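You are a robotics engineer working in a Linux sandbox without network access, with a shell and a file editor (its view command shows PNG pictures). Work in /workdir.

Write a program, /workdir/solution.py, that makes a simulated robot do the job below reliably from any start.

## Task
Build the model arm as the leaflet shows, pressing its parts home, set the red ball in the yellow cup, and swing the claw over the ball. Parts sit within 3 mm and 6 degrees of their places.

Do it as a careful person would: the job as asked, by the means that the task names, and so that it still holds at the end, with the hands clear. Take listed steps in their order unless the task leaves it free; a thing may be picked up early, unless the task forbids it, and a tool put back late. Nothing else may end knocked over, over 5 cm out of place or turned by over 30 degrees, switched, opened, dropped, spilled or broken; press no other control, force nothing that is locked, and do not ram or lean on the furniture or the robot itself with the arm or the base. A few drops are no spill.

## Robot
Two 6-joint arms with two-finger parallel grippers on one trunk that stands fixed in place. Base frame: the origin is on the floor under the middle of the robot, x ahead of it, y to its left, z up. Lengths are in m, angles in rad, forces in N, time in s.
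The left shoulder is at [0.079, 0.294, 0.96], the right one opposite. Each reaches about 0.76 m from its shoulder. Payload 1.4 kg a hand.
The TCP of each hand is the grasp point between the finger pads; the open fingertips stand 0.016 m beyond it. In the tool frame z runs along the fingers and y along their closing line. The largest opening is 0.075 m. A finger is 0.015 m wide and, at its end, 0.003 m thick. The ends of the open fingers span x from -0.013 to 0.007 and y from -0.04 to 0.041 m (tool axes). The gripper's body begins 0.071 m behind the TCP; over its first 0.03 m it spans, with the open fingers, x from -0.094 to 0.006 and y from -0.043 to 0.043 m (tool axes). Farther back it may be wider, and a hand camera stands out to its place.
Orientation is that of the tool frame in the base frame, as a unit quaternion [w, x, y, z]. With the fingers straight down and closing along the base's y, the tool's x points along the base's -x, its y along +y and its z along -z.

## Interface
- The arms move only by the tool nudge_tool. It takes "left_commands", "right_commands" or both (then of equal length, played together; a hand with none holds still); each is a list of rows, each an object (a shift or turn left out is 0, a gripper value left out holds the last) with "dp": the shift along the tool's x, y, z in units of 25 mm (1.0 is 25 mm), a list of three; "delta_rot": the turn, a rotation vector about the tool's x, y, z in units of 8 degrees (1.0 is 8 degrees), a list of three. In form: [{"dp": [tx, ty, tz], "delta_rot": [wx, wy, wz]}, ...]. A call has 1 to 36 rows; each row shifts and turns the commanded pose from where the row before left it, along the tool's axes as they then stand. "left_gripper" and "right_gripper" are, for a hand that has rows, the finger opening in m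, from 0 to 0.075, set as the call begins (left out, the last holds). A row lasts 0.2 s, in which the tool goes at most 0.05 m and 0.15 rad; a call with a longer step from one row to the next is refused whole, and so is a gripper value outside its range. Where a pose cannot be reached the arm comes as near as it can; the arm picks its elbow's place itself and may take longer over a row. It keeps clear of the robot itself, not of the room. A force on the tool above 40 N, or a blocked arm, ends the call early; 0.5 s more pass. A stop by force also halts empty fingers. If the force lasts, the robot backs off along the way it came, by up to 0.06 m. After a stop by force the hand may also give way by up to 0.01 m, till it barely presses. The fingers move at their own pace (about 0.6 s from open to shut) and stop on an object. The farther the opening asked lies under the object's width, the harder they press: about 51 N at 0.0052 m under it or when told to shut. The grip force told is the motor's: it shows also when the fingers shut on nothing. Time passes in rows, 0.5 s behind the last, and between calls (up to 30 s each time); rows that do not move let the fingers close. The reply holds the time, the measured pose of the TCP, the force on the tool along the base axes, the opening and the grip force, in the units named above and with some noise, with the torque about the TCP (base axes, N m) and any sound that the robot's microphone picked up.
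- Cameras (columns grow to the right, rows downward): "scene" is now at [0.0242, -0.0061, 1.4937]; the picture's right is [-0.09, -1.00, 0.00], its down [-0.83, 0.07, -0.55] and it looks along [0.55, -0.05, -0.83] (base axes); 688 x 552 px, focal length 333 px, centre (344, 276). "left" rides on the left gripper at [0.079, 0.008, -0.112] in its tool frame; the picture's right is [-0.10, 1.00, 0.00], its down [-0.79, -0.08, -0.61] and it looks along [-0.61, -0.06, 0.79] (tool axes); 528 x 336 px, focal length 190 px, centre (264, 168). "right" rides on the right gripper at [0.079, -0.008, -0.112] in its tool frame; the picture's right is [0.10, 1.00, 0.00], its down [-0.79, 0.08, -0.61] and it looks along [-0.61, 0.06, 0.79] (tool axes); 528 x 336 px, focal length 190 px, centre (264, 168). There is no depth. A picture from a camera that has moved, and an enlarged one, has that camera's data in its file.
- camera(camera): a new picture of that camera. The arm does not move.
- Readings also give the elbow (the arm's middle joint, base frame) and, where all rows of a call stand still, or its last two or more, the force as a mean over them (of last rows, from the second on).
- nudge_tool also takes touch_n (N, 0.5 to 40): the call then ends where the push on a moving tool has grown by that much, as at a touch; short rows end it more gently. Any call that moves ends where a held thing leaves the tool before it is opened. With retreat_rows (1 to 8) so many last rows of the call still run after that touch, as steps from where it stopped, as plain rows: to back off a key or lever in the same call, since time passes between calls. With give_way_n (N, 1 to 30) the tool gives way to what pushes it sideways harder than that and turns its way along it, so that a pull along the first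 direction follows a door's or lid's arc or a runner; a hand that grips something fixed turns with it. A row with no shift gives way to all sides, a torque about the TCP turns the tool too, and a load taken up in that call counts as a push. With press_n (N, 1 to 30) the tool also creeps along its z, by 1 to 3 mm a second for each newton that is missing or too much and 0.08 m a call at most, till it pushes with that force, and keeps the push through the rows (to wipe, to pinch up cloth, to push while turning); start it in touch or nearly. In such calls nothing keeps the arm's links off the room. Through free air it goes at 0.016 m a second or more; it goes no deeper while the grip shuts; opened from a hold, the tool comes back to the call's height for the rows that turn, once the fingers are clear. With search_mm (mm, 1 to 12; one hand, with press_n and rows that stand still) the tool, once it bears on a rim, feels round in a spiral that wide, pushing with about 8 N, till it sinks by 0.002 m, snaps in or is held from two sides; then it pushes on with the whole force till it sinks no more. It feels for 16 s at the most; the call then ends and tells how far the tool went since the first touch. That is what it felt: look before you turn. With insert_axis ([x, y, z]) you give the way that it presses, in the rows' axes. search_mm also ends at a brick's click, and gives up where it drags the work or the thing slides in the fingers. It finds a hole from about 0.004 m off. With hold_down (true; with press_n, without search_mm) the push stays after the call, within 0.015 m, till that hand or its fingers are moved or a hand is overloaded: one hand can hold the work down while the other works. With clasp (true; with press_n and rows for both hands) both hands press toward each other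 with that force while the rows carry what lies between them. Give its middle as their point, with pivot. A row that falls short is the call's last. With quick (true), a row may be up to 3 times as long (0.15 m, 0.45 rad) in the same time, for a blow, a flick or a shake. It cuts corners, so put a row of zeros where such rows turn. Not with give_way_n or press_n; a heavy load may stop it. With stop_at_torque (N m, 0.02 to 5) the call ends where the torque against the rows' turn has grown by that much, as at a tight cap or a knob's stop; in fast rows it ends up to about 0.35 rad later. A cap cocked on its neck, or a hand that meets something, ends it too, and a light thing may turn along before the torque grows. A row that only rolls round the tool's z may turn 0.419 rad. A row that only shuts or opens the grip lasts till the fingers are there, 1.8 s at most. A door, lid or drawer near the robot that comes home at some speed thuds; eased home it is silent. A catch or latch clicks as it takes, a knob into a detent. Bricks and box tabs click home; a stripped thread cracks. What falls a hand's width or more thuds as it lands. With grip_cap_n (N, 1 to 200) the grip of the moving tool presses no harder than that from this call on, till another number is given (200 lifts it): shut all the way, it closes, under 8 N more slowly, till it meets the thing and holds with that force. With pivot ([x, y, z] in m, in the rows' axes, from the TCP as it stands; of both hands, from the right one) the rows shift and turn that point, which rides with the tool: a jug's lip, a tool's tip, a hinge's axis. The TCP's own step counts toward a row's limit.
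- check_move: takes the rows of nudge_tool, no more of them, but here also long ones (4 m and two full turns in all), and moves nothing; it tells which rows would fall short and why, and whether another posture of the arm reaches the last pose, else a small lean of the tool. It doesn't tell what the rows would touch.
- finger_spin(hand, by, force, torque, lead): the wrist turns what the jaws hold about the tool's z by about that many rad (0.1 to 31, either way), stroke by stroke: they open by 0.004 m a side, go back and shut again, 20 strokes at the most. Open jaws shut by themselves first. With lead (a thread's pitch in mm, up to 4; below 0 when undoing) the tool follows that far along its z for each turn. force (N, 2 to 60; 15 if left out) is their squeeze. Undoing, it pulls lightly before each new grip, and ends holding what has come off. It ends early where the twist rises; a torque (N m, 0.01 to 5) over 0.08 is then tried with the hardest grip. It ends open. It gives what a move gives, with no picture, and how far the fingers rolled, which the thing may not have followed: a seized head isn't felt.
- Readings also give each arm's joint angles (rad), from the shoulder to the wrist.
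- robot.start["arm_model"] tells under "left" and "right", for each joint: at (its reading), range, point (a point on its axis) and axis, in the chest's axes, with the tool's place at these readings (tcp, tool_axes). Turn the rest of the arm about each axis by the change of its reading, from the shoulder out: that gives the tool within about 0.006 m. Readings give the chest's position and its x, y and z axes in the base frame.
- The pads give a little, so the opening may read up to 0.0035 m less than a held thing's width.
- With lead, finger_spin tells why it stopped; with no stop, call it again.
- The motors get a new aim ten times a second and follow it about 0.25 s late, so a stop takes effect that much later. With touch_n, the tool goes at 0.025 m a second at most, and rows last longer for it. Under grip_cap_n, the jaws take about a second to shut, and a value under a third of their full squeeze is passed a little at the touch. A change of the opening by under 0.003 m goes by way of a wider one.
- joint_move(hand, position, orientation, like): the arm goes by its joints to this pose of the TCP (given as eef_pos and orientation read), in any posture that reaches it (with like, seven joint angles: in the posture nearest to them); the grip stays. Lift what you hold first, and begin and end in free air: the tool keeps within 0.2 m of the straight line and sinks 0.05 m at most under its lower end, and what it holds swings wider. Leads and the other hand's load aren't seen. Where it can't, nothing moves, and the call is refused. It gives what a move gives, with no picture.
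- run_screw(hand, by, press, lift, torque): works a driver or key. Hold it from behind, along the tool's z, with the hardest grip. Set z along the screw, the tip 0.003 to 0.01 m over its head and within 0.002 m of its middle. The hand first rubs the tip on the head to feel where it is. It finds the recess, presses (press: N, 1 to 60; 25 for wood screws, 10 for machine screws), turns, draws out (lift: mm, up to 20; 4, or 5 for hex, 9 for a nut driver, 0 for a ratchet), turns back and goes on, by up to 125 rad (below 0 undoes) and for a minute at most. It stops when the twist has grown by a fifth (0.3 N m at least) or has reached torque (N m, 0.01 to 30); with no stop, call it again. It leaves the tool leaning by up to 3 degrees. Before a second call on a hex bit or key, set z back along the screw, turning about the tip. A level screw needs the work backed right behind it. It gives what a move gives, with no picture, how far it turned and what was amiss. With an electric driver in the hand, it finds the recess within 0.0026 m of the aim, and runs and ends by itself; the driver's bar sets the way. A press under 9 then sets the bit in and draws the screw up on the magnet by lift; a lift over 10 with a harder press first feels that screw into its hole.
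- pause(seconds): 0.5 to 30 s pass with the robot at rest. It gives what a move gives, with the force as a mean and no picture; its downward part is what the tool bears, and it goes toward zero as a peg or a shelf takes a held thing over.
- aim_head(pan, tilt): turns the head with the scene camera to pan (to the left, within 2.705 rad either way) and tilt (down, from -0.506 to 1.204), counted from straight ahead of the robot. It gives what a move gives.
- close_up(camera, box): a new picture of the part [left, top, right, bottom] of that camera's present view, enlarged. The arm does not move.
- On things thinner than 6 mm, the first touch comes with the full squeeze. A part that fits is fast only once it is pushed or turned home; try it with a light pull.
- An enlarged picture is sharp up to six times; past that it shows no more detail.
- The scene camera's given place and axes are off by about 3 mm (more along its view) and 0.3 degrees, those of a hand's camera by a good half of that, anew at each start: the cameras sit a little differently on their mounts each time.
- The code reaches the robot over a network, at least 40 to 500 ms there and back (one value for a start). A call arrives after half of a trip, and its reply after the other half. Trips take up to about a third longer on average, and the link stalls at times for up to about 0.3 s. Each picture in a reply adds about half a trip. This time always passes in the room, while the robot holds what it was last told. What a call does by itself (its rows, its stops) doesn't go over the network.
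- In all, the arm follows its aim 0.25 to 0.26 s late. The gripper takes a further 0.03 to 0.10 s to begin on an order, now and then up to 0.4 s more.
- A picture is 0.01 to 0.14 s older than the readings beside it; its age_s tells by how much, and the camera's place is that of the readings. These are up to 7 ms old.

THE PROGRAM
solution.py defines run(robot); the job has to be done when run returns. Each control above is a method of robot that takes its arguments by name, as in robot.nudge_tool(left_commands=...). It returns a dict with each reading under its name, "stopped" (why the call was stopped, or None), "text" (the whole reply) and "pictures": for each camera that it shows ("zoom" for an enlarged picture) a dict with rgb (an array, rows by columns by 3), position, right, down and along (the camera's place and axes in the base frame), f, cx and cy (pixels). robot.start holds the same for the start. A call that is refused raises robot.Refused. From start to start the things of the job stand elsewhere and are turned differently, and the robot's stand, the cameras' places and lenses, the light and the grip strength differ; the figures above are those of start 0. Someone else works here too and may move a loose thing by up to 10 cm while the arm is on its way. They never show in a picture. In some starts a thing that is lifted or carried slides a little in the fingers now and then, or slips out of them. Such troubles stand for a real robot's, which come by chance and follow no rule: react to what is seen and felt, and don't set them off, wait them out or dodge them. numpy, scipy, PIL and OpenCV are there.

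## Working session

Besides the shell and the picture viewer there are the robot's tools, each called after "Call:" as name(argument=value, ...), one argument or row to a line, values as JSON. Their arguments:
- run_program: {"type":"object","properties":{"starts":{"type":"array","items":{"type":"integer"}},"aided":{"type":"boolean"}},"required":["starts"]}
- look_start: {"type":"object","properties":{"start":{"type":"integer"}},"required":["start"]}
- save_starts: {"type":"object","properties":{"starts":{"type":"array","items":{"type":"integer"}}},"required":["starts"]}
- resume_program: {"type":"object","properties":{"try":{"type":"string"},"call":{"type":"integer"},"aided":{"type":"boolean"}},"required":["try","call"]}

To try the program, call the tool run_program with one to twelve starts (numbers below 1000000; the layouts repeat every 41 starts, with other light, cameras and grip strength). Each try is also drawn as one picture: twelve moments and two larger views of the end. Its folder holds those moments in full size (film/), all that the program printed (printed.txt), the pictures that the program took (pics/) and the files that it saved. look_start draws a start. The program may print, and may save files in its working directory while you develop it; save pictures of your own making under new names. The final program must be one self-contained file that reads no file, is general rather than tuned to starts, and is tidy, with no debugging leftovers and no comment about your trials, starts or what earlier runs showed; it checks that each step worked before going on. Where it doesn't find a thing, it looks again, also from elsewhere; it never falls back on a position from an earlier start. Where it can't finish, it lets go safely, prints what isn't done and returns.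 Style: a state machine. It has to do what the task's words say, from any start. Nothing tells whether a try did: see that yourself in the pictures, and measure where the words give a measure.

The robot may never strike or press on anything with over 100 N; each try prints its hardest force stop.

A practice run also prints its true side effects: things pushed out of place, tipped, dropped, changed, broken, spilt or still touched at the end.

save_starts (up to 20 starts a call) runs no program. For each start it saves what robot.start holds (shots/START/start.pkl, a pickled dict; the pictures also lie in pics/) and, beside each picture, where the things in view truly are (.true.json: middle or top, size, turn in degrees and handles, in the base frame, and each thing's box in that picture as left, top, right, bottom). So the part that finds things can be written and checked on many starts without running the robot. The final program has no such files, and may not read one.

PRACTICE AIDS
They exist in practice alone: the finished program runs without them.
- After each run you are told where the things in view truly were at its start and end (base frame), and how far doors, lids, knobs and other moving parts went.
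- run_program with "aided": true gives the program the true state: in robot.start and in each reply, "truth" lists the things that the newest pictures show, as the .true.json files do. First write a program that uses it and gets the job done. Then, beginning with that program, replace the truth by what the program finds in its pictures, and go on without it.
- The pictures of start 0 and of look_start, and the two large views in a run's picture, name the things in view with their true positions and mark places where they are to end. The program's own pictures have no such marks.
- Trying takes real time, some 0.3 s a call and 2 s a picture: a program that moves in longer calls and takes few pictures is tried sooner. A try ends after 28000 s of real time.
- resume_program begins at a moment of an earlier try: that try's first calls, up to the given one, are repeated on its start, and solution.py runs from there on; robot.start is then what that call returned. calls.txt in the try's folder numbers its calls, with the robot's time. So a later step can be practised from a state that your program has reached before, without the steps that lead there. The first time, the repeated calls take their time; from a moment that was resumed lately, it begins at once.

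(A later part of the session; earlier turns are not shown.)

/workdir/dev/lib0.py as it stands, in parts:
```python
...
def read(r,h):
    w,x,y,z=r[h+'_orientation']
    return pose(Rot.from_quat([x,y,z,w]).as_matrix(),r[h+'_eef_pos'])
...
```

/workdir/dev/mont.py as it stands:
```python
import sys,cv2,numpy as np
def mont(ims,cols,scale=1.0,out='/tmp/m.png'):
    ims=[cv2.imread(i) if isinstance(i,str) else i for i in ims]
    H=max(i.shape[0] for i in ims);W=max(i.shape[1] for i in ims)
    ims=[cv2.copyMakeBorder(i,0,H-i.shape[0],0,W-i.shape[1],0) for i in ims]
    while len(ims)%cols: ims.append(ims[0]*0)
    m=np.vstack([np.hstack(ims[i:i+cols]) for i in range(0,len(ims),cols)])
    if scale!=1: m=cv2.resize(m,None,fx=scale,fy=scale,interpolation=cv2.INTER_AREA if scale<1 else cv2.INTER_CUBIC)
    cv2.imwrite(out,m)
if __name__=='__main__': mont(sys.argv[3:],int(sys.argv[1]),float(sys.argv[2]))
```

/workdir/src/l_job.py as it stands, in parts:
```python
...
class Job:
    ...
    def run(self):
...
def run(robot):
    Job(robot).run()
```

```bash
cd /workdir; cat src/k_routes.py src/l_job.py
```

```text
# ---------------------------------------------------------------------------------------------
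# Routes of a part to its seat: straight there, by a free spot, or from hand to hand
# ---------------------------------------------------------------------------------------------

class State(enum.Enum):
    (BEGIN, SURVEY, SEARCH, CHOOSE, PICK, STAGE, HAND_OVER, MOUNT, INSPECT, SWING, VERIFY, RECOVER, GIVE_UP,
     DONE) = range(14)


class Route:
    """What is to be done next with a part: the state, the holds that it needs, and the cost of all the way."""

    def __init__(self, cost=np.inf, state=None, *holds, angle=None):
        self.cost, self.state, self.holds, self.angle = cost, state, holds, angle


def cheapest(routes):
    return min(routes, key=lambda route: route.cost, default=Route())


class Router:
    """Plans for one part and one seat. A clasp is a pair of an arm and a grasp."""

    STAGING, PASSING = 3.0, 4.0

    def __init__(self, world, arms, part, step, misgivings):
        self.world, self.arms, self.part, self.step, self.misgivings = world, arms, part, step, misgivings
        self.kind, self.scene = KINDS[part.name], world.scene(without=part)
        self.clasps = list(itertools.product(arms, self.kind.holds))

    def holds(self, clasps, T, manner, rise=12 * MM):
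        found = {clasp: best_hold(*clasp, self.kind, T, self.scene, manner, rise) for clasp in clasps}
        return {clasp: hold for clasp, hold in found.items() if hold}

    def price(self, clasp):
        return clasp[1].cost + self.misgivings.get(clasp, 0)

    def mounts(self, clasps):
        """For each clasp that can press the part home, the route that does so."""
        holds = self.holds([clasp for clasp in clasps if clasp[1].fits], self.world.seat(self.step), FITTING,
                           self.step.travel + 12 * MM)
        return {clasp: Route(hold.cost, State.MOUNT, hold) for clasp, hold in holds.items()}

    def spots(self, rests):
        """Poses in which the part would rest on the board, on the base or between them, with a cost for each."""
        plates = [(body, *PLATES[body.name]) for body in self.world.bodies() if body.name in PLATES]
        corners = [apply(body.T, np.c_[rectangle(-x, x, -y, y), np.zeros(4)]) for body, (x, y), _ in plates]
        desk = ConvexHull(np.concatenate(corners)[:, :2]).equations
        grid = list(itertools.product(np.arange(0.27, 0.63, 0.025), np.arange(-0.35, 0.3, 0.025)))
        places, costs = [], []
        for rest in rests:
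            low = skin(self.part.at(rest))
            low = low[low[:, 2] < low[:, 2].min() + 6 * MM]
            low = cv2.convexHull(low[:, :2].astype(np.float32))[:, 0] @ np.eye(2, 3)
            for yaw in np.arange(0, 360, 20 * len(self.kind.turns)) * DEG:
                poses = np.array([flat_pose(x, y, self.world.floor, yaw) for x, y in grid])
                feet = poses[:, None, :3, 3] + low @ rot(EZ * yaw).T
                cost = np.where((feet[..., :2] @ desk[:, :2].T + desk[:, 2]).max((1, 2)) < -5 * MM, 0.2, np.inf)
                for body, half, top in plates:
                    within = (np.abs(apply(inverse(body.T), feet)[..., :2]) < half - 10 * MM).all((1, 2))
                    poses[within, 2, 3], cost[within] = body.T[2, 3] + top, 0.5 * (body.name == "base")
                places.append(poses[cost < np.inf] @ rest)
                costs.append(cost[cost < np.inf])
        return np.concatenate(places), np.concatenate(costs)

    def staged(self, firsts, onward):
        """The cheapest route that lays the part down from one clasp and takes it up in another.

        firsts and onward give the cost of the way to and from each clasp.
        """
        def table(costs):
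            return np.array([cost + np.min([reach_cost(arm.chain, places @ (turn @ grasp.T))
                                            for turn in self.kind.turns], axis=0)
                             for (arm, grasp), cost in costs.items()])

        def best_at(costs, bounds, T, manner):
            best = Route()
            for bound, clasp in sorted(zip(bounds, costs), key=lambda pair: pair[0])[:8]:
                hold = bound < best.cost - 0.2 and best_hold(*clasp, self.kind, T, self.scene, manner)
                best = cheapest([best, Route(costs[clasp] + hold.cost, None, hold)]) if hold else best
            return best

        if not firsts or not onward:
            return Route()
        places, extra = self.spots(self.kind.rests[:self.kind.steady])
        putting, taking = table(firsts), table(onward)
        bounds = self.STAGING + extra + putting.min(0) + taking.min(0)
        best, tried = Route(), []
        for index in np.argsort(bounds):
            T = places[index]
            if bounds[index] >= best.cost - 0.3 or len(tried) > (15 if best.state else 80):
                break
            if any(np.abs((T - other) * (0.04, 0.04, 0.04, 1)).max() < 0.026 for other in tried) \
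                    or self.scene.clearance(self.part.at(raised(T, 10 * MM))) < 9 * MM:
                continue
            tried.append(T)
            take = best_at(onward, taking[:, index], T, TAKING)
            put = best_at(firsts, putting[:, index], T, LAYING) if take.holds else take
            best = cheapest([best, Route(self.STAGING + extra[index] + put.cost + take.cost, State.STAGE, *put.holds)])
        return best

    def anywhere(self, firsts):
        """The route that only puts the part down, however it then comes to lie."""
        (arm, grasp), = firsts
        rests = [self.kind.shape.resting(grasp.T[:3, :3] @ rot(EY * tilt * DEG) @ -EZ) for tilt in (0, -25, 25)]
        rests = [raised(rest, max(2 * MM - apply(rest @ grasp.T, 18 * MM * EZ)[2], 0)) for rest in rests]
        places, costs = self.spots(rests)
        costs += reach_cost(arm.chain, places @ grasp.T) + 100 * (places @ np.r_[self.kind.shape.middle, 1])[:, 2]
        for T in places[np.argsort(costs)[:3000:10]]:
            hold = (self.scene.clearance(self.part.at(raised(T, 20 * MM))) > 19 * MM
                    and best_hold(arm, grasp, self.kind, T, self.scene, LAYING))
            if hold:
                return Route(hold.cost, State.STAGE, hold)
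        return Route()

    def meetings(self):
        """Poses of the part in the air between the arms."""
        ahead = np.mean([body.T[0, 3] for body in self.world.bodies() if body.name in PLATES])
        turns = Rotation.random(1200, random_state=0).as_matrix()
        return np.array([pose((ahead - back, side, self.world.floor + height), turn)
                         for back, side, height in ((0.04, 0.0, 0.13), (0.05, 0.07, 0.16), (0.08, 0.0, 0.22))
                         for turn in turns])

    def get_along(self, giving, taking):
        """The cost of two grippers passing each other on one part."""
        key = (giving, taking)
        if key not in self.kind.pairs:
            part = [self.part.at(np.eye(4))]
            gapes = [grasp.width + 2 * spare for grasp, spare in zip(key, PASSING_GAPS)]
            least = np.inf
            for mover, other in ((1, 0), (0, 1)):
                there = Scene(gripper(key[other].T, key[other].width))
                for back in (0, 0.02, 0.05):
                    T = backed(key[mover].T, back)
                    if least > 3 * MM:
                        least = min(least, there.hand_clearance(T, gapes[mover]))
                    if least > 3 * MM and not giving.taken and Scene(part).hand_clearance(T, gapes[mover]) < 1 * MM:
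                        least = 0
            self.kind.pairs[key] = squeeze_cost(least / 3, 1 * MM)
        return self.kind.pairs[key]

    def passes(self, clasps, onward):
        """For each clasp, the cheapest route that hands the part to the other arm."""
        def arms_clear(give, take):
            postures = [hold.arm.chain.solve(hold.T)[0] for hold in (give, take)]
            giver = Scene(give.arm.bodies(postures[0], give.gape))
            return (min(giver.arm_clearance(take.arm.chain, postures[1]), giver.hand_clearance(take.T, take.gape) * 5,
                        self.scene.clearance(self.part.at(give.part)) - 10 * MM,
                        *(self.scene.hand_clearance(hold.T, hold.gape) for hold in (give, take)),
                        *(self.scene.arm_clearance(hold.arm.chain, q) for hold, q in zip((give, take), postures)))
                    > 12 * MM)

        def in_air(arm, grasp):
            return reach_cost(arm.chain, places @ grasp.T, least=0.02 if grasp.taken else 0.12) \
                + np.where(arm.chain.solve(backed(places @ grasp.T, 0.06))[1] > 0.03, 0, np.inf)

        places = self.meetings()
        taking = {clasp: cost + in_air(*clasp) for clasp, cost in onward.items()}
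        routes = {}
        for giver, grasp in clasps:
            takers = [clasp for clasp in taking if clasp[0] is not giver]
            giving, best = takers and in_air(giver, grasp), Route()
            for clasp in sorted(takers, key=lambda clasp: (giving + taking[clasp]).min()):
                costs = self.PASSING + giving + taking[clasp]
                costs += self.get_along(grasp, clasp[1]) if costs.min() < best.cost - 0.3 else np.inf
                for index in np.argsort(costs)[:12]:
                    if costs[index] >= best.cost:
                        break
                    holds = [Hold(arm, each, places[index], places[index] @ each.T, gape=each.width + 2 * spare)
                             for (arm, each), spare in zip(((giver, grasp), clasp), PASSING_GAPS)]
                    best = Route(costs[index], State.HAND_OVER, *holds) if arms_clear(*holds) else best
            if best.state:
                routes[giver, grasp] = best
        return routes

    def costs_of(self, routes):
        return {clasp: route.cost + self.price(clasp) for clasp, route in routes.items() if not clasp[1].taken}

    def from_above(self):
        """The clasps that suit the part when it has been laid down."""
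        return [clasp for clasp in self.clasps
                if any((rest @ clasp[1].T)[2, 2] < -0.75 for rest in self.kind.rests[:self.kind.steady])]

    def onward(self, firsts):
        """The cheapest route from any of some clasps, each with the cost of getting it."""
        def joined(routes):
            return [Route(firsts[clasp] + route.cost, route.state, *route.holds)
                    for clasp, route in routes.items() if clasp in firsts]

        mounts = self.mounts(firsts)
        best = cheapest(joined(mounts))
        floor = min(firsts.values(), default=np.inf)
        if best.cost > floor + self.STAGING + 1:
            mounts = self.costs_of({**mounts, **self.mounts(clasp for clasp in self.clasps if clasp not in firsts)})
            best = cheapest([best, self.staged(firsts, mounts)])
            if best.cost > floor + self.PASSING + 5 and mounts:
                best = cheapest([best] + joined(self.passes(firsts, mounts)))
            if best.cost > floor + self.STAGING + self.PASSING + 6 and mounts:
                best = cheapest([best, self.staged(firsts, self.costs_of(self.passes(self.from_above(), mounts)))])
        return best

    def aside(self, firsts):
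        """The route that lays the part where it can best be fetched when its turn comes."""
        mounts = self.costs_of(self.mounts(self.clasps))
        costs = {clasp: 15 + self.price(clasp) for clasp in self.from_above()}
        if self.part.name == "jaw":
            costs.update(self.costs_of(self.passes(costs, mounts)))
        return self.staged(firsts, {**costs, **mounts})

    def picks(self):
        """For each clasp that can take the part where it lies, the hold."""
        return self.holds(self.clasps, self.part.T, TAKING)

    def from_rest(self, picks, plan):
        """The route that begins with picking the part up."""
        best = plan({clasp: hold.cost + self.price(clasp) for clasp, hold in picks.items()})
        if not best.state:
            return best
        return Route(best.cost, State.PICK, picks[best.holds[0].arm, best.holds[0].grasp])

    def from_hand(self, arm, plan):
        """The route of the part as it really lies in the fingers. A grasp that has failed twice is given up."""
        fits = arm.grasp.fits and self.misgivings.get((arm, arm.grasp), 0) < 2
        firsts = {(arm, Grasp(inverse(arm.grip), arm.grasp.width, 0, fits, taken=True)): 0.0}
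        route = plan(firsts)
        return route if route.state else self.anywhere(firsts)


def ease_of_pick(world, arms, part):
    """The cost of the easiest way to take a part where it lies."""
    kind, scene, best = KINDS[part.name], world.scene(without=part), np.inf
    for arm, grasp in sorted(itertools.product(arms, kind.holds), key=lambda clasp: clasp[1].cost):
        hold = grasp.cost < best - 1 and best_hold(arm, grasp, kind, part.T, scene, TAKING)
        best = min(best, grasp.cost + hold.cost) if hold else best
    return best


def swing_route(world, arms, target):
    """The push on the boom that brings it nearest to an angle."""
    kind, routes = KINDS["boom"], []
    angles = np.linspace(world.swing(), target, int(abs(target - world.swing()) / (10 * DEG)) + 2)
    worlds = [world.imagined(swing=angle) for angle in angles]
    scenes = [each.scene(without=each.model["boom"]) for each in worlds]
    for arm, grasp in itertools.product(arms, BOOM_PUSHES):
        holds = list(itertools.takewhile(bool, (best_hold(arm, grasp, kind, each.model["boom"].T, scene, FITTING)
                                                for each, scene in zip(worlds, scenes))))
        if len(holds) > 1:
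            holds[0].gape = min(hold.gape for hold in holds)
            cost = grasp.cost + max(hold.cost for hold in holds) + 4 * (len(angles) - len(holds))
            routes.append(Route(cost, State.SWING, holds[0], angle=angles[len(holds) - 1]))
    return cheapest(routes)


def room_route(world, arms, step):
    """A swing of the claw, if that makes a seat much easier to reach. It keeps the claw away from the cup."""
    def ease(angle):
        router = Router(world.imagined(swing=angle), arms, Body(step.kind, KINDS[step.kind].shape), step, {})
        return min(router.costs_of(router.mounts(router.clasps)).values(), default=np.inf)

    present = ease(None) if "boom" in world.model else 0
    if present > 5.5:
        cost, angle = min((ease(angle) + abs(angle - world.swing()), angle) for angle in np.arange(20, 51, 6) * DEG)
        if cost < present - 1.5:
            return swing_route(world, arms, angle)
    return Route()


def next_route(world, arms, misgivings):
    """The part to be moved next, and its route."""
    steps = world.to_do()

    def early(part):
        """A part that the next step would bury is first laid aside."""
        index = max(i for i, step in enumerate(steps) if step.kind == part.name)
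        return Router(world.imagined(steps[:index]), arms, part, steps[index], misgivings)

    for arm in arms:
        if arm.load:
            router = Router(world, arms, arm.load, steps[0], misgivings)
            if arm.load.name == steps[0].kind:
                return arm.load, router.from_hand(arm, router.onward)
            router = early(arm.load)
            return arm.load, router.from_hand(arm, router.aside)
    route = room_route(world, arms, steps[0])
    if route.state:
        return None, route
    after = world.imagined(steps[:1])
    for part in world.loose:
        if KINDS[part.name].holds and part.name != steps[0].kind:
            later = ease_of_pick(after, arms, part) if norm(part.middle - world.seat(steps[0])[:3, 3]) < 0.3 else 0
            if later > 3 and later > ease_of_pick(world, arms, part) + 1.5:
                router = early(part)
                route = router.from_rest(Router(world, arms, part, steps[0], {}).picks(), router.aside)
                if route.state:
                    return part, route
    routers = [Router(world, arms, part, steps[0], misgivings) for part in world.loose if part.name == steps[0].kind]
    return min(((router.part, router.from_rest(router.picks(), router.onward)) for router in routers),
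               key=lambda pair: pair[1].cost)
# ---------------------------------------------------------------------------------------------
# The job, as a state machine
# ---------------------------------------------------------------------------------------------

DESK = (0.24, 0.76, -0.66, 0.44)


class Job:
    """Each state is a method that does its work and gives the next state."""

    MOST_TROUBLES, MOST_MOVES = 8, 24

    def __init__(self, robot):
        self.robot, self.world = robot, World()
        self.hands = [Hand(robot, side, self.world) for side in ("left", "right")]
        for hand, partner in zip(self.hands, self.hands[::-1]):
            hand.partner = partner
        self.part, self.route, self.step = None, None, None
        self.misgivings, self.troubles, self.moves, self.searches, self.sought = {}, 0, 0, 0, []

    def run(self):
        state = State.BEGIN
        while state is not State.DONE:
            try:
                state = getattr(self, state.name.lower())()
            except (Trouble, self.robot.Refused) as trouble:
                print(f"Trouble: {trouble}.")
                self.troubles += 1
                state = State.RECOVER if self.troubles <= self.MOST_TROUBLES else State.GIVE_UP

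    def hand_for(self, hold):
        hold.arm.partner.park()
        return hold.arm

    def look_at_desk(self):
        for hand in self.hands:
            hand.park()
        view = View(self.robot.camera(camera="scene")["pictures"]["scene"])
        views = [View(self.robot.close_up(camera="scene", box=box.tolist())["pictures"]["zoom"])
                 for box in tiles(view, DESK, self.world.floor)]
        Finder(views, self.world, DESK).survey()

    def missing_parts(self):
        return [name for name in self.world.missing() if KINDS[name].holds]

    def begin(self):
        for hand in self.hands:
            hand.jump(PARKED)
            hand.parked = True
        self.robot.aim_head(pan=-0.04, tilt=0.98)
        return State.SURVEY

    def survey(self):
        self.look_at_desk()
        return State.SEARCH if set(self.missing_parts()) - set(self.sought) else State.CHOOSE

    def search(self):
        """Look for missing parts with the hands: over the board, over the base and beyond their ends."""
        world, self.sought = self.world, self.missing_parts()
        plates = [body.middle for body in world.bodies() if body.name in PLATES]
        middle, along = np.mean(plates, axis=0), unit(plates[0] - plates[-1] + 1e-6 * EY)
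        roll = (0.0, 1.2, -1.2)[self.searches % 3]
        self.searches += 1
        for way_along in (0.06, 0.28, -0.16, -0.38, 0.5):
            spot = np.r_[(middle + way_along * along)[:2], world.floor]
            free = [hand for hand in self.hands if not hand.load]
            if self.missing_parts():
                min(free, key=lambda hand: norm(hand.chain.points[0] - spot)).look_over(spot, roll)
        return State.CHOOSE

    def choose(self):
        world, self.moves = self.world, self.moves + 1
        if self.moves > self.MOST_MOVES:
            return State.GIVE_UP
        if not world.to_do():
            self.route = swing_route(world, self.hands, 0.0)
            return State.SWING if abs(world.swing()) > SWING_SLACK else State.VERIFY
        self.step = world.to_do()[0]
        if not any(body.name == self.step.kind for body in world.loose + world.carried):
            self.sought, world.refuted, world.least_score = [], [], 0.4
            raise Trouble(f"the {self.step.name} is not to be found")
        self.part, self.route = next_route(world, self.hands, self.misgivings)
        if not self.route.state:
            raise Trouble(f"there is no way to bring the {self.step.name} to its place")
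        return self.route.state

    def pick(self):
        self.hand_for(*self.route.holds).pick(self.part, *self.route.holds)
        return State.CHOOSE

    def stage(self):
        self.hand_for(*self.route.holds).lay_down(*self.route.holds)
        return State.CHOOSE

    def hand_over(self):
        give, take = self.route.holds
        self.hand_for(give).partner.take_over(give, take)
        return State.CHOOSE

    def mount(self):
        self.hand_for(*self.route.holds).fit_part(self.step, *self.route.holds)
        return State.INSPECT

    def inspect(self):
        self.route.holds[0].arm.inspect(self.step)
        print(f"The {self.step.name} is in place.")
        self.misgivings, self.troubles, self.moves, self.world.least_score = {}, 0, 0, 0.5
        return State.CHOOSE

    def swing(self):
        if not self.route.state:
            raise Trouble("there is no way to swing the claw")
        self.hand_for(self.route.holds[0]).push_boom(self.route.holds[0], self.route.angle)
        return State.CHOOSE

    def verify(self):
        """With the hands clear, see from the head that all is in place and that the claw is over the ball."""
        self.look_at_desk()
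        if self.world.to_do() or abs(self.world.swing()) > 2 * SWING_SLACK:
            return State.CHOOSE
        print(f"The model is built, and the claw stands {abs(self.world.swing()) / DEG:.1f} degrees off the cup.")
        for name in self.world.unseen:
            print(f"Not confirmed: the {name} does not show on its seat.")
        return State.DONE

    def recover(self):
        for hold in self.route.holds if self.route else ():
            clasp = (hold.arm, hold.arm.grasp if hold.grasp.taken else hold.grasp)
            self.misgivings[clasp] = self.misgivings.get(clasp, 0) + 1.0
        self.route = None
        for hand in self.hands:
            hand.withdraw()
        return State.SURVEY

    def give_up(self):
        """Put down what is held, draw the hands back and tell what is left."""
        for hand in self.hands:
            with contextlib.suppress(Trouble, self.robot.Refused):
                hand.withdraw()
            with contextlib.suppress(Trouble, self.robot.Refused):
                if hand.load:
                    router = Router(self.world, self.hands, hand.load, self.step, {})
                    for hold in router.from_hand(hand, router.anywhere).holds:
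                        hand.lay_down(hold)
            with contextlib.suppress(Trouble, self.robot.Refused):
                hand.park()
        print("Not done: " + ", ".join([step.name for step in self.world.to_do()] + ["swinging the claw"]) + ".")
        return State.DONE


def run(robot):
    Job(robot).run()
```

```bash
cd /workdir; cat dev/trace.py dev/t_plan.py dev/t_why.py dev/brief.sh dev/show.py dev/truthworld.py mk.sh
```

```text
import pickle,time as _t,sys,traceback
np.set_printoptions(precision=1,suppress=True,linewidth=220)
REC=[]; PICS=[]; NO=[0]; LOGF=open('log.txt','w'); JOB=[None]; NOW=[0.]
def log(*a): print(*a,file=LOGF,flush=True)
def g6(s): return '[%s | %s]'%(' '.join('%.1f'%x for x in s[:3]/MM),' '.join('%.1f'%x for x in s[3:]/DEG))
def heard(r): return [l for l in r['text'].split('\n') if not l.startswith(('left','right','time','chest','head'))and l.strip()]
_fit=Fit.__init__
def _f(self,views,bodies,others,centre,prior,*a,**k):
    _fit(self,views,bodies,others,centre,prior,*a,**k)
    if hasattr(views[0],'no'):
        who=sys._getframe(1); who=who.f_back if who.f_code.co_name in('locate','fitted','<genexpr>') else who
        log('     fit#%d/%d'%(views[0].no,len(REC)),who.f_code.co_name,bodies[0].name if len(bodies)==1 else len(bodies),g6(self.step),'m%.2f n%d'%(self.match,self.count))
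        REC.append((views[0].no,views[0].T.copy(),[(b.name,self.motion@b.T) for b in bodies],[(b.name,b.T.copy()) for b in others],self.step))
Fit.__init__=_f
_pic=Arm.picture
def _p(self,box):
    v=_pic(self,box); v.no=NO[0]; NO[0]+=1; PICS.append((v.no,self.hand,self.read.copy(),self.aim.copy(),self.mount,v.f,v.centre,self.opening,self.reply['time'])); cv2.imwrite('v%03d.jpg'%v.no,v.rgb[:,:,::-1],[1,95]); return v
Arm.picture=_p
_send=Arm.send; CALLS=[0]
def _s(self,aims,opening=None,**o):
    want=getattr(self,'want',None); self.want=None
    r=_send(self,aims,opening,**o); NOW[0]=self.reply['time']; f=sys._getframe(1); names=[]
    while f and len(names)<3 and f.f_code.co_name not in('_w','run'):
        if f.f_code.co_name not in('follow','_fo'): names.append(f.f_code.co_name)
        f=f.f_back
    log('   %.0f %s %s n%d'%(NOW[0],self.hand[0],'<'.join(names),len(aims)),'at',(self.T[:3,3]*1000).round(1),'miss '+g6(gap(self.T,self.chain.forward(want))) if want is not None else '','w%.1f'%(self.opening*1000),'F',self.reply[self.hand+'_force'],heard(self.reply) or '')
    return r
Arm.send=_s
_follow=Arm.follow
def _fo(self,path,*a,**k):
    self.want=np.array(path[-1]); return _follow(self,path,*a,**k)
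Arm.follow=_fo
_press=Arm.press
def _pr(self,goal,point,force):
    _press(self,goal,point,force)
    if self.load: log('      press %.0f N'%force,'part-point',((self.held.T[:3,3]-point)*1000).round(1))
Arm.press=_pr
_seat=Hand.find_seat
def _se(self,step):
    s=_seat(self,step); log('    seat: part is off',g6(gap(s,self.held.T)),'swing %.1f'%(self.world.swing()/DEG),'grip',g6(gap(self.grasp.T,inverse(self.grip)))); return s
Hand.find_seat=_se
def desc(h):
    T=h.T; return '%s(%.0f,%.0f,%.0f)t%.0f/g%.0f%s c%.1f'%(h.arm.hand[0].upper(),*(h.part[:2,3]*1000),(h.part[2,3]-h.arm.world.floor)*1000,np.degrees(np.arccos(-T[2,2])),h.gape*1000,'L' if norm(gap(h.T,h.part@h.grasp.T)[3:])>.02 else '',h.cost)
def snapshot(j):
    w=j.world; return dict(floor=w.floor,loose=[(b.name,b.T) for b in w.loose],model={n:(b.name,b.T) for n,b in w.model.items()},clutter=[b.shape.solids[0]['corners'] for b in w.clutter],
      hands=[dict(load=h.load and h.load.name,grasp=h.grasp and (h.grasp.T,h.grasp.width,h.grasp.fits),**{k:getattr(h,k) for k in('error','doubt','sag','band','aim','read','mount','grip','parked','gape','load_match')}) for h in j.hands])
SNAPS=[]
def wrap(name):
    f=getattr(Job,name)
    def _w(self):
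        JOB[0]=self; t0=_t.process_time(); r=self.route
        if name=='choose': SNAPS.append((CALLS[0],pickle.dumps(snapshot(self)))); dump()
        else: log('== %.0f call %d'%(NOW[0],CALLS[0]),name.upper(),self.part.name if self.part and name in('pick','stage','hand_over','mount') else '',' '.join(map(desc,r.holds))+' route %.1f'%r.cost if r and name in('pick','stage','hand_over','mount','swing') else '')
        try: return f(self)
        except Exception as e: log('!! %s: %s'%(type(e).__name__,e)); raise
        finally:
            if _t.process_time()-t0>8: log('  (%s cpu %.0fs)'%(name,_t.process_time()-t0))
            if name=='survey': log('  world',' '.join('%s(%.0f,%.0f,%.0f)'%(b.name[:4],*(b.middle-self.world.floor*EZ)*1000) for b in self.world.loose),'missing',self.world.missing(),'swing %.1f'%(self.world.swing()/DEG) if self.world.model else '')
    setattr(Job,name,_w)
for _n in State:
    if _n is not State.DONE: wrap(_n.name.lower())
def dump(): pickle.dump((REC,PICS,SNAPS),open('rec.pkl','wb'))
_print=print
def print(*a,**k):
    _print(*a,**k)
    if 'file' not in k: _print('>>',*a,file=LOGF,flush=True)
class Counting:
    def __init__(s,r): s.r=r; s.start=r.start; s.Refused=r.Refused
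    def __getattr__(s,n):
        def call(**k): CALLS[0]+=1; return getattr(s.r,n)(**k)
        return call
def run(robot):
    try: Job(Counting(robot)).run()
    except Exception: log(traceback.format_exc()); raise
    finally: dump()
exec(open('dev/vis.py').read())
class R: pass
def desc(h):
    T=h.T; return '%s(%.0f,%.0f,%.0f)t%.0f/g%.0f%s c%.1f'%(h.arm.hand[0].upper(),*(h.part[:2,3]*1000),(h.part[2,3]-w.floor)*1000,np.degrees(np.arccos(-T[2,2])),h.gape*1000,'L' if norm(gap(h.T,h.part@h.grasp.T)[3:])>.02 else '',h.cost)
LIM=float(os.environ.get('LIM',7))
for s in map(int,sys.argv[1:]):
    r=R(); r.start=pickle.load(open('shots/%d/start.pkl'%s,'rb')); w=world(s); arms=[Arm(r,h) for h in('left','right')]
    print('== start',s); T0=time.time()
    while w.to_do():
        st=w.to_do()[0]; t0=time.time(); out=st.name[:8]; c=0; part=None
        for it in range(10):
            if not [b for b in w.loose+w.carried if b.name==st.kind]: out+=' missing'; c=99; break
            part,route=next_route(w,arms,{}); c=max(c,route.cost)
            if route.state is None: out+=' NONE'; break
            h=route.holds[-1]; out+=' %s%s %s'%(route.state.name[:4],'' if not part or part.name==st.kind else ':'+part.name,' '.join(map(desc,route.holds)))
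            if route.state==State.SWING: w.model=w.imagined(swing=route.angle).model; out+=' to %.0f'%(route.angle/DEG); continue
            for a in arms: a.load=None
            if route.state==State.MOUNT: break
            if route.state==State.STAGE: part.T=h.part; w.loose.append(part); w.carried=[]
            else: h.arm.grip=inverse(h.grasp.T); h.arm.grasp=h.grasp; h.arm.load=part; w.carried=[part]; w.loose=[b for b in w.loose if b is not part]
        if c>LIM: print('%.1f'%c,out,'%.0fs'%(time.time()-t0),flush=True)
        for a in arms: a.load=None
        w.carried=[]; w.loose=[b for b in w.loose if b is not part]; w.model[st.name]=Body(st.kind,KINDS[st.kind].shape,w.seat(st))
    print('total %.0fs'%(time.time()-T0))
exec(open('dev/vis.py').read())
class R: pass
def setup(s,upto):
    r=R(); r.start=pickle.load(open('shots/%d/start.pkl'%s,'rb')); w=world(s); arms=[Arm(r,h) for h in('left','right')]
    for st in STEPS[:upto]:
        parts=sorted([b for b in w.loose if b.name==st.kind],key=lambda b:b.T[0,3])
        if parts: part=parts[0]; w.loose.remove(part); part.T=w.seat(st); w.model[st.name]=part
    return w,arms
def why(w,arms,part,st,T,picking,fits=False):
    ro=Router(w,arms,part,st,{}); cl=[c for c in ro.clasps if c[1].fits or not fits]; out=''
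    H=ro.holds(cl,T,picking)
    for a in arms:
        n=sum(any(reach_cost(a.chain,Hold.tool(T@t,g.T,l))<np.inf and Hold.tool(T@t,g.T,l)[2,2]<-.4 for t in ro.kind.turns for l in ((0,-12,12) if picking else (0,))) for b,g in cl if b is a)
        c=[h.cost for (b,g),h in H.items() if b is a]; out+=' %s reach %d ok %d best %.1f'%(a.hand[0],n,len(c),min(c+[99]))
    return out
if __name__=='__main__':
  for a in sys.argv[1:]:
    s,k=map(int,a.split(':')); st=STEPS[k]; w,arms=setup(s,k); part=sorted([b for b in w.loose if b.name==st.kind],key=lambda b:b.T[0,3])[0]
    print(a,st.name,(part.middle*1000).round(),'pick',why(w,arms,part,st,part.T,True),'| seat',(w.seat(st)[:2,3]*1000).round(),why(w,arms,part,st,w.seat(st),False,True),end=' ')
    w,arms=setup(s,0); part=min([b for b in w.loose if b.name==st.kind],key=lambda b:norm(b.middle-part.middle)); print('| early',why(w,arms,part,st,part.T,True),flush=True)
#!/bin/sh
# brief.sh run from-pattern to-pattern
sed -n "/$2/,/$3/p" runs/$1/log.txt | awk '/fit#/{split($1,a,"[#/]"); no=a[2]; next} /seat: /{s="#" no " " $0; sub(/ +seat: part is off/," off",s); next} /line_up</{lu++; next} /push_home<fit/{if(p)print p; p=""; print s, "lu" lu; lu=0; s=""; next} /press<_pr/{h=($0~/snap/)?"SNAP":""; next} /press [0-9]+ N/{x=$0; sub(/.*part-point/,"",x); gsub(/ +/," ",x); p=p " " $2 x h; next} /go<fit_part|let_go<fit/{if(p)print p; p=""; if(s)print "    after" s; s=""; next} /^(==|!!|>>)/{print}' | cut -c1-${W:-260}
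exec(open('dev/vis.py').read())
SH={k:v.shape for k,v in KINDS.items()}
def rec(run):
    r=pickle.load(open('runs/%s/rec.pkl'%run,'rb')); return r
def view_of(run,R,no,T=None):
    p=[p for p in R[1] if p[0]==no][0]; im=cv2.imread('runs/%s/v%03d.jpg'%(run,no))[:,:,::-1].copy()
    v=View(dict(rgb=im,position=(0,0,0),right=EX,down=EY,along=EZ,f=p[5],cx=p[6][0]+.5,cy=p[6][1]+.5)); v.T=T; v.pic=p; return v
def bodies_of(l): return [Body(n,SH[n],T) for n,T in l if n in SH]
def blinds_of(v): return gripper(v.T@inverse(v.pic[4]),v.pic[7],FINGER)[:3]
def show(run,R,no,k=None,s=2,edges=True):
    rs=[r for r in R[0] if r[0]==no] if k is None else [R[0][k]]
    r=rs[-1]; v=view_of(run,R,r[0],r[1]); b=bodies_of(r[2]+r[3])
    im=draw(v,b,blinds_of(v),s=s) if edges else cv2.resize(v.rgb[:,:,::-1],None,fx=s,fy=s,interpolation=cv2.INTER_CUBIC)
    cv2.putText(im,str(r[0]),(5,25),0,.8,(0,255,255),2); return im
if __name__=='__main__':
    run=sys.argv[1]; R=rec(run); s=float(os.environ.get('S',1.5)); ims=[]
    for a in sys.argv[2:]:
        e=not a.endswith('r'); a=a.rstrip('r'); ims.append(show(run,R,None,int(a[1:]),s,e) if a[0]=='/' else show(run,R,int(a),None,s,e))
    n=int(os.environ.get('C',2))
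    while len(ims)%n: ims.append(ims[0]*0)
    cv2.imwrite('/tmp/m.png',np.vstack([np.hstack(ims[i:i+n]) for i in range(0,len(ims),n)]))
TN={'arm base':'base','arm controller':'controller','arm leaflet':'leaflet','arm parts board':'board','ball cup':'cup','blue-hub motor':'blue','boom':'boom','claw jaw':'jaw','counterweight':'weight','green-hub motor':'green','orange-hub motor':'orange','red ball':'ball','slanted strut':'strut','turntable':'turntable'}
def bbox_mid(shape):
    k=shape.skin; return ((k[:,:3]-k[:,3:]).min(0)+(k[:,:3]+k[:,3:]).max(0))/2
def truth_bodies(things):
    out=[];seen=set()
    for t in things:
        n=TN.get(t['name'])
        if not n or (n,tuple(t['centre'])) in seen or n=='turntable': continue
        seen.add((n,tuple(t['centre']))); sh=KINDS[n].shape; R=rot(EZ*t['yaw']*DEG); c=np.array(t['centre'])
        if n=='jaw' and t['tilt']>30: R=R@rot(EY*t['tilt']*DEG)
        T=pose(c-R@bbox_mid(sh),R)
        if n=='ball': T=pose(c-EZ*.026)
        if n=='leaflet': T=pose((c[0]-.193/2,c[1],.74),R)
        if n not in('jaw','leaflet'): T[2,3]=.74 if T[2,3]<.7425 else .745
        out.append(Body(n,sh,T))
        if n=='base': out.append(Body('turntable',KINDS['turntable'].shape,T@TURNTABLE_AXIS@flat_pose(0,0,0,55*DEG)))
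    return out
#!/bin/sh
# mk.sh [dev files...] : concatenate sources (and dev files) into solution.py
cd /workdir; python3 - "$@" <<'P'
import sys,glob
open('solution.py','w').write('\n\n'.join(open(f).read().rstrip('\n')+'\n' for f in sorted(glob.glob('src/[a-z]_*.py'))+sys.argv[1:]))
P
python3 -m py_compile solution.py
```

```bash
cd /workdir; kill -- -$(cat /tmp/bash_jobs.1000/94ec7bdb6123/pid); cat dev/vis.py; cat > /tmp/prof.py <<'E'
import cProfile,pstats,sys
sys.argv=['t','15']
cProfile.run(open('dev/t_plan.py').read(),'/tmp/p.out')
pstats.Stats('/tmp/p.out').sort_stats('cumtime').print_stats(38)
E
timeout 560 python3 /tmp/prof.py 2>&1 | cut -c1-150 | tail -50
```

```text
import sys,json,pickle,glob,os,time
for f in sorted(glob.glob('/workdir/src/[a-y]_*.py')): exec(compile(open(f).read(),f,'exec'))
sys.path.insert(0,'/workdir/dev')
from mont import mont
np.set_printoptions(precision=2,suppress=True,linewidth=200)
def load(fn):
    p=json.load(open(fn+'.json')); p['rgb']=cv2.imread(fn+'.png')[:,:,::-1].copy(); return View(p)
def draw(v,bodies,others=(),s=2,crop=None,im=None):
    o=Outline(v,bodies,others,most=4000)
    im=cv2.resize(v.rgb[:,:,::-1],None,fx=s,fy=s,interpolation=cv2.INTER_CUBIC if s>=1 else cv2.INTER_AREA)
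    for p,sg in zip(o.pixels,o.signed): cv2.circle(im,tuple(np.round(((p+.5)*s-.5)*16).astype(int)),14,(0,255,0) if sg else (255,0,255),-1,cv2.LINE_AA,4)
    if crop and len(o):
        a=np.maximum((o.pixels.min(0)-crop)*s,0).astype(int); b=((o.pixels.max(0)+crop)*s).astype(int); im=im[a[1]:b[1],a[0]:b[0]]
    return im
def sil(v,bodies,im,s=1):
    W,H=v.size; g=np.stack(np.meshgrid(np.arange(W),np.arange(H)),-1).reshape(-1,2).astype(float)
    o=v.cast(bodies,g)[2].reshape(H,W)
    for i in range(len(bodies)):
        for c in cv2.findContours((o==i).astype(np.uint8),cv2.RETR_LIST,1)[0]: cv2.polylines(im,[((c+.5)*s).astype(np.int32)],True,(0,255,255),1)
    return im
def mosaic(run):
    vs=[load(f[:-4]) for f in sorted(glob.glob(run+'/pics/*zoom.png'))[:8]]
    c=np.max([v.centre for v in vs],0); off=[np.rint(c-v.centre).astype(int) for v in vs]
    size=np.max(off,0)+vs[0].size; im=np.zeros((size[1],size[0],3),np.uint8)
    for v,o in zip(vs,off): im[o[1]:o[1]+v.size[1],o[0]:o[0]+v.size[0]]=v.rgb
    v=vs[0]; v.rgb=im; v.centre=c; v.size=size; return v
def truth(run):
    seen={}
    for tr in pickle.load(open(run+'/truth.pkl','rb')):
        for t in tr:
            if 'key' not in t['name']: seen[(t['name'],tuple(t['centre']))]=t
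    return list(seen.values())
def rd(r,h):
    from scipy.spatial.transform import Rotation
    w,x,y,z=r[h+'_orientation']; return pose(r[h+'_eef_pos'],Rotation.from_quat([x,y,z,w]).as_matrix())
RUNS=[1,2,3,4,5,6,8,9,10,14,15,16]
def tiles_of(run): return [load(f[:-4]) for f in sorted(glob.glob(run+'/pics/*zoom.png'))[:8]]
def world(s):
    w=World(); w.floor,l,m,c=pickle.load(open('/workdir/dev/world%d.pkl'%s,'rb')); w.loose=[Body(n,KINDS[n].shape,T) for n,T in l]; w.model={n:Body(n,KINDS[n].shape,T) for n,T in m.items()}
    for k in c: sh=Shape(); sh.hull(k/MM,'black'); w.clutter.append(Body('clutter',sh.done(),np.eye(4)))
    return w
8.4 right ja PICK L(498,-5,12)t14/g24 c0.5 HAND L(385,70,160)t26/g18 c0.0 R(385,70,160)t55/g42 c0.0 MOUN R(557,-266,151)t30/g42 c1.2 13s
total 177s
Mon Dec 21 21:16:07 2026    /tmp/p.out

         22069872 function calls (21663563 primitive calls) in 180.015 seconds

   Ordered by: cumulative time
   List reduced from 2368 to 38 due to restriction <38>

   ncalls  tottime  percall  cumtime  percall filename:lineno(function)
    396/1    0.017    0.000  180.024  180.024 {built-in method builtins.exec}
       30    0.006    0.000  176.792    5.893 /workdir/src/k_routes.py:268(next_route)
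433024/41620    0.714    0.000  144.000    0.003 {built-in method builtins.min}
     8544    1.550    0.000  141.019    0.017 /workdir/src/i_plan.py:140(best_hold)
    33312    0.389    0.000  131.949    0.004 /workdir/src/i_plan.py:52(hand_clearance)
     9056    0.535    0.000  131.571    0.015 /workdir/src/i_plan.py:97(check)
   134310   16.162    0.000  129.895    0.001 /workdir/src/i_plan.py:41(clearance)
   166560    0.639    0.000  127.990    0.001 /workdir/src/i_plan.py:54(<genexpr>)
   136706   33.619    0.000   79.784    0.001 /workdir/src/i_plan.py:28(distance)
       28    0.001    0.000   75.838    2.709 /workdir/src/k_routes.py:297(<genexpr>)
       61    0.052    0.001   75.220    1.233 /workdir/src/k_routes.py:31(holds)
       16    0.000    0.000   67.710    4.232 /workdir/src/k_routes.py:210(picks)
       52    0.035    0.001   58.351    1.122 /workdir/src/k_routes.py:229(ease_of_pick)
       16    0.001    0.000   34.634    2.165 /workdir/src/k_routes.py:214(from_rest)
        2    0.004    0.002   33.757   16.879 /workdir/src/k_routes.py:202(aside)
        9    0.040    0.004   26.151    2.906 /workdir/src/k_routes.py:66(staged)
  1610456   23.138    0.000   23.138    0.000 {method 'reduce' of 'numpy.ufunc' objects}
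   130860   22.626    0.000   22.626    0.000 {method 'reduceat' of 'numpy.ufunc' objects}
     6536    0.637    0.000   19.362    0.003 /workdir/src/i_plan.py:79(reach_cost)
     9170   14.260    0.002   18.873    0.002 /workdir/src/e_kinematics.py:50(solve)
        7    0.106    0.015   16.758    2.394 /workdir/src/k_routes.py:142(passes)
       30    0.001    0.000   14.134    0.471 /workdir/src/k_routes.py:184(onward)
       16    0.000    0.000   13.261    0.829 /workdir/src/k_routes.py:221(from_hand)
   103883    4.617    0.000   12.983    0.000 /workdir/src/b_shapes.py:139(distance)
       18    0.615    0.034   12.363    0.687 /workdir/src/k_routes.py:71(table)
   152704    0.357    0.000   10.449    0.000 {method 'sum' of 'numpy.ndarray' objects}
   564768    8.230    0.000    8.433    0.000 /workdir/src/a_geometry.py:53(apply)
      129    0.009    0.000    7.909    0.061 /workdir/src/k_routes.py:76(best_at)
       45    0.002    0.000    7.514    0.167 /workdir/src/k_routes.py:38(mounts)
    11813    1.849    0.000    7.420    0.001 /workdir/src/i_plan.py:10(__init__)
      380    0.451    0.001    7.159    0.019 /workdir/src/k_routes.py:153(in_air)
     1352    0.080    0.000    7.067    0.005 /workdir/src/k_routes.py:124(get_along)
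   388971    0.609    0.000    5.624    0.000 {method 'max' of 'numpy.ndarray' objects}
   136738    0.329    0.000    5.288    0.000 {method 'mean' of 'numpy.ndarray' objects}

bash: kill: (-5380) - No such process
```

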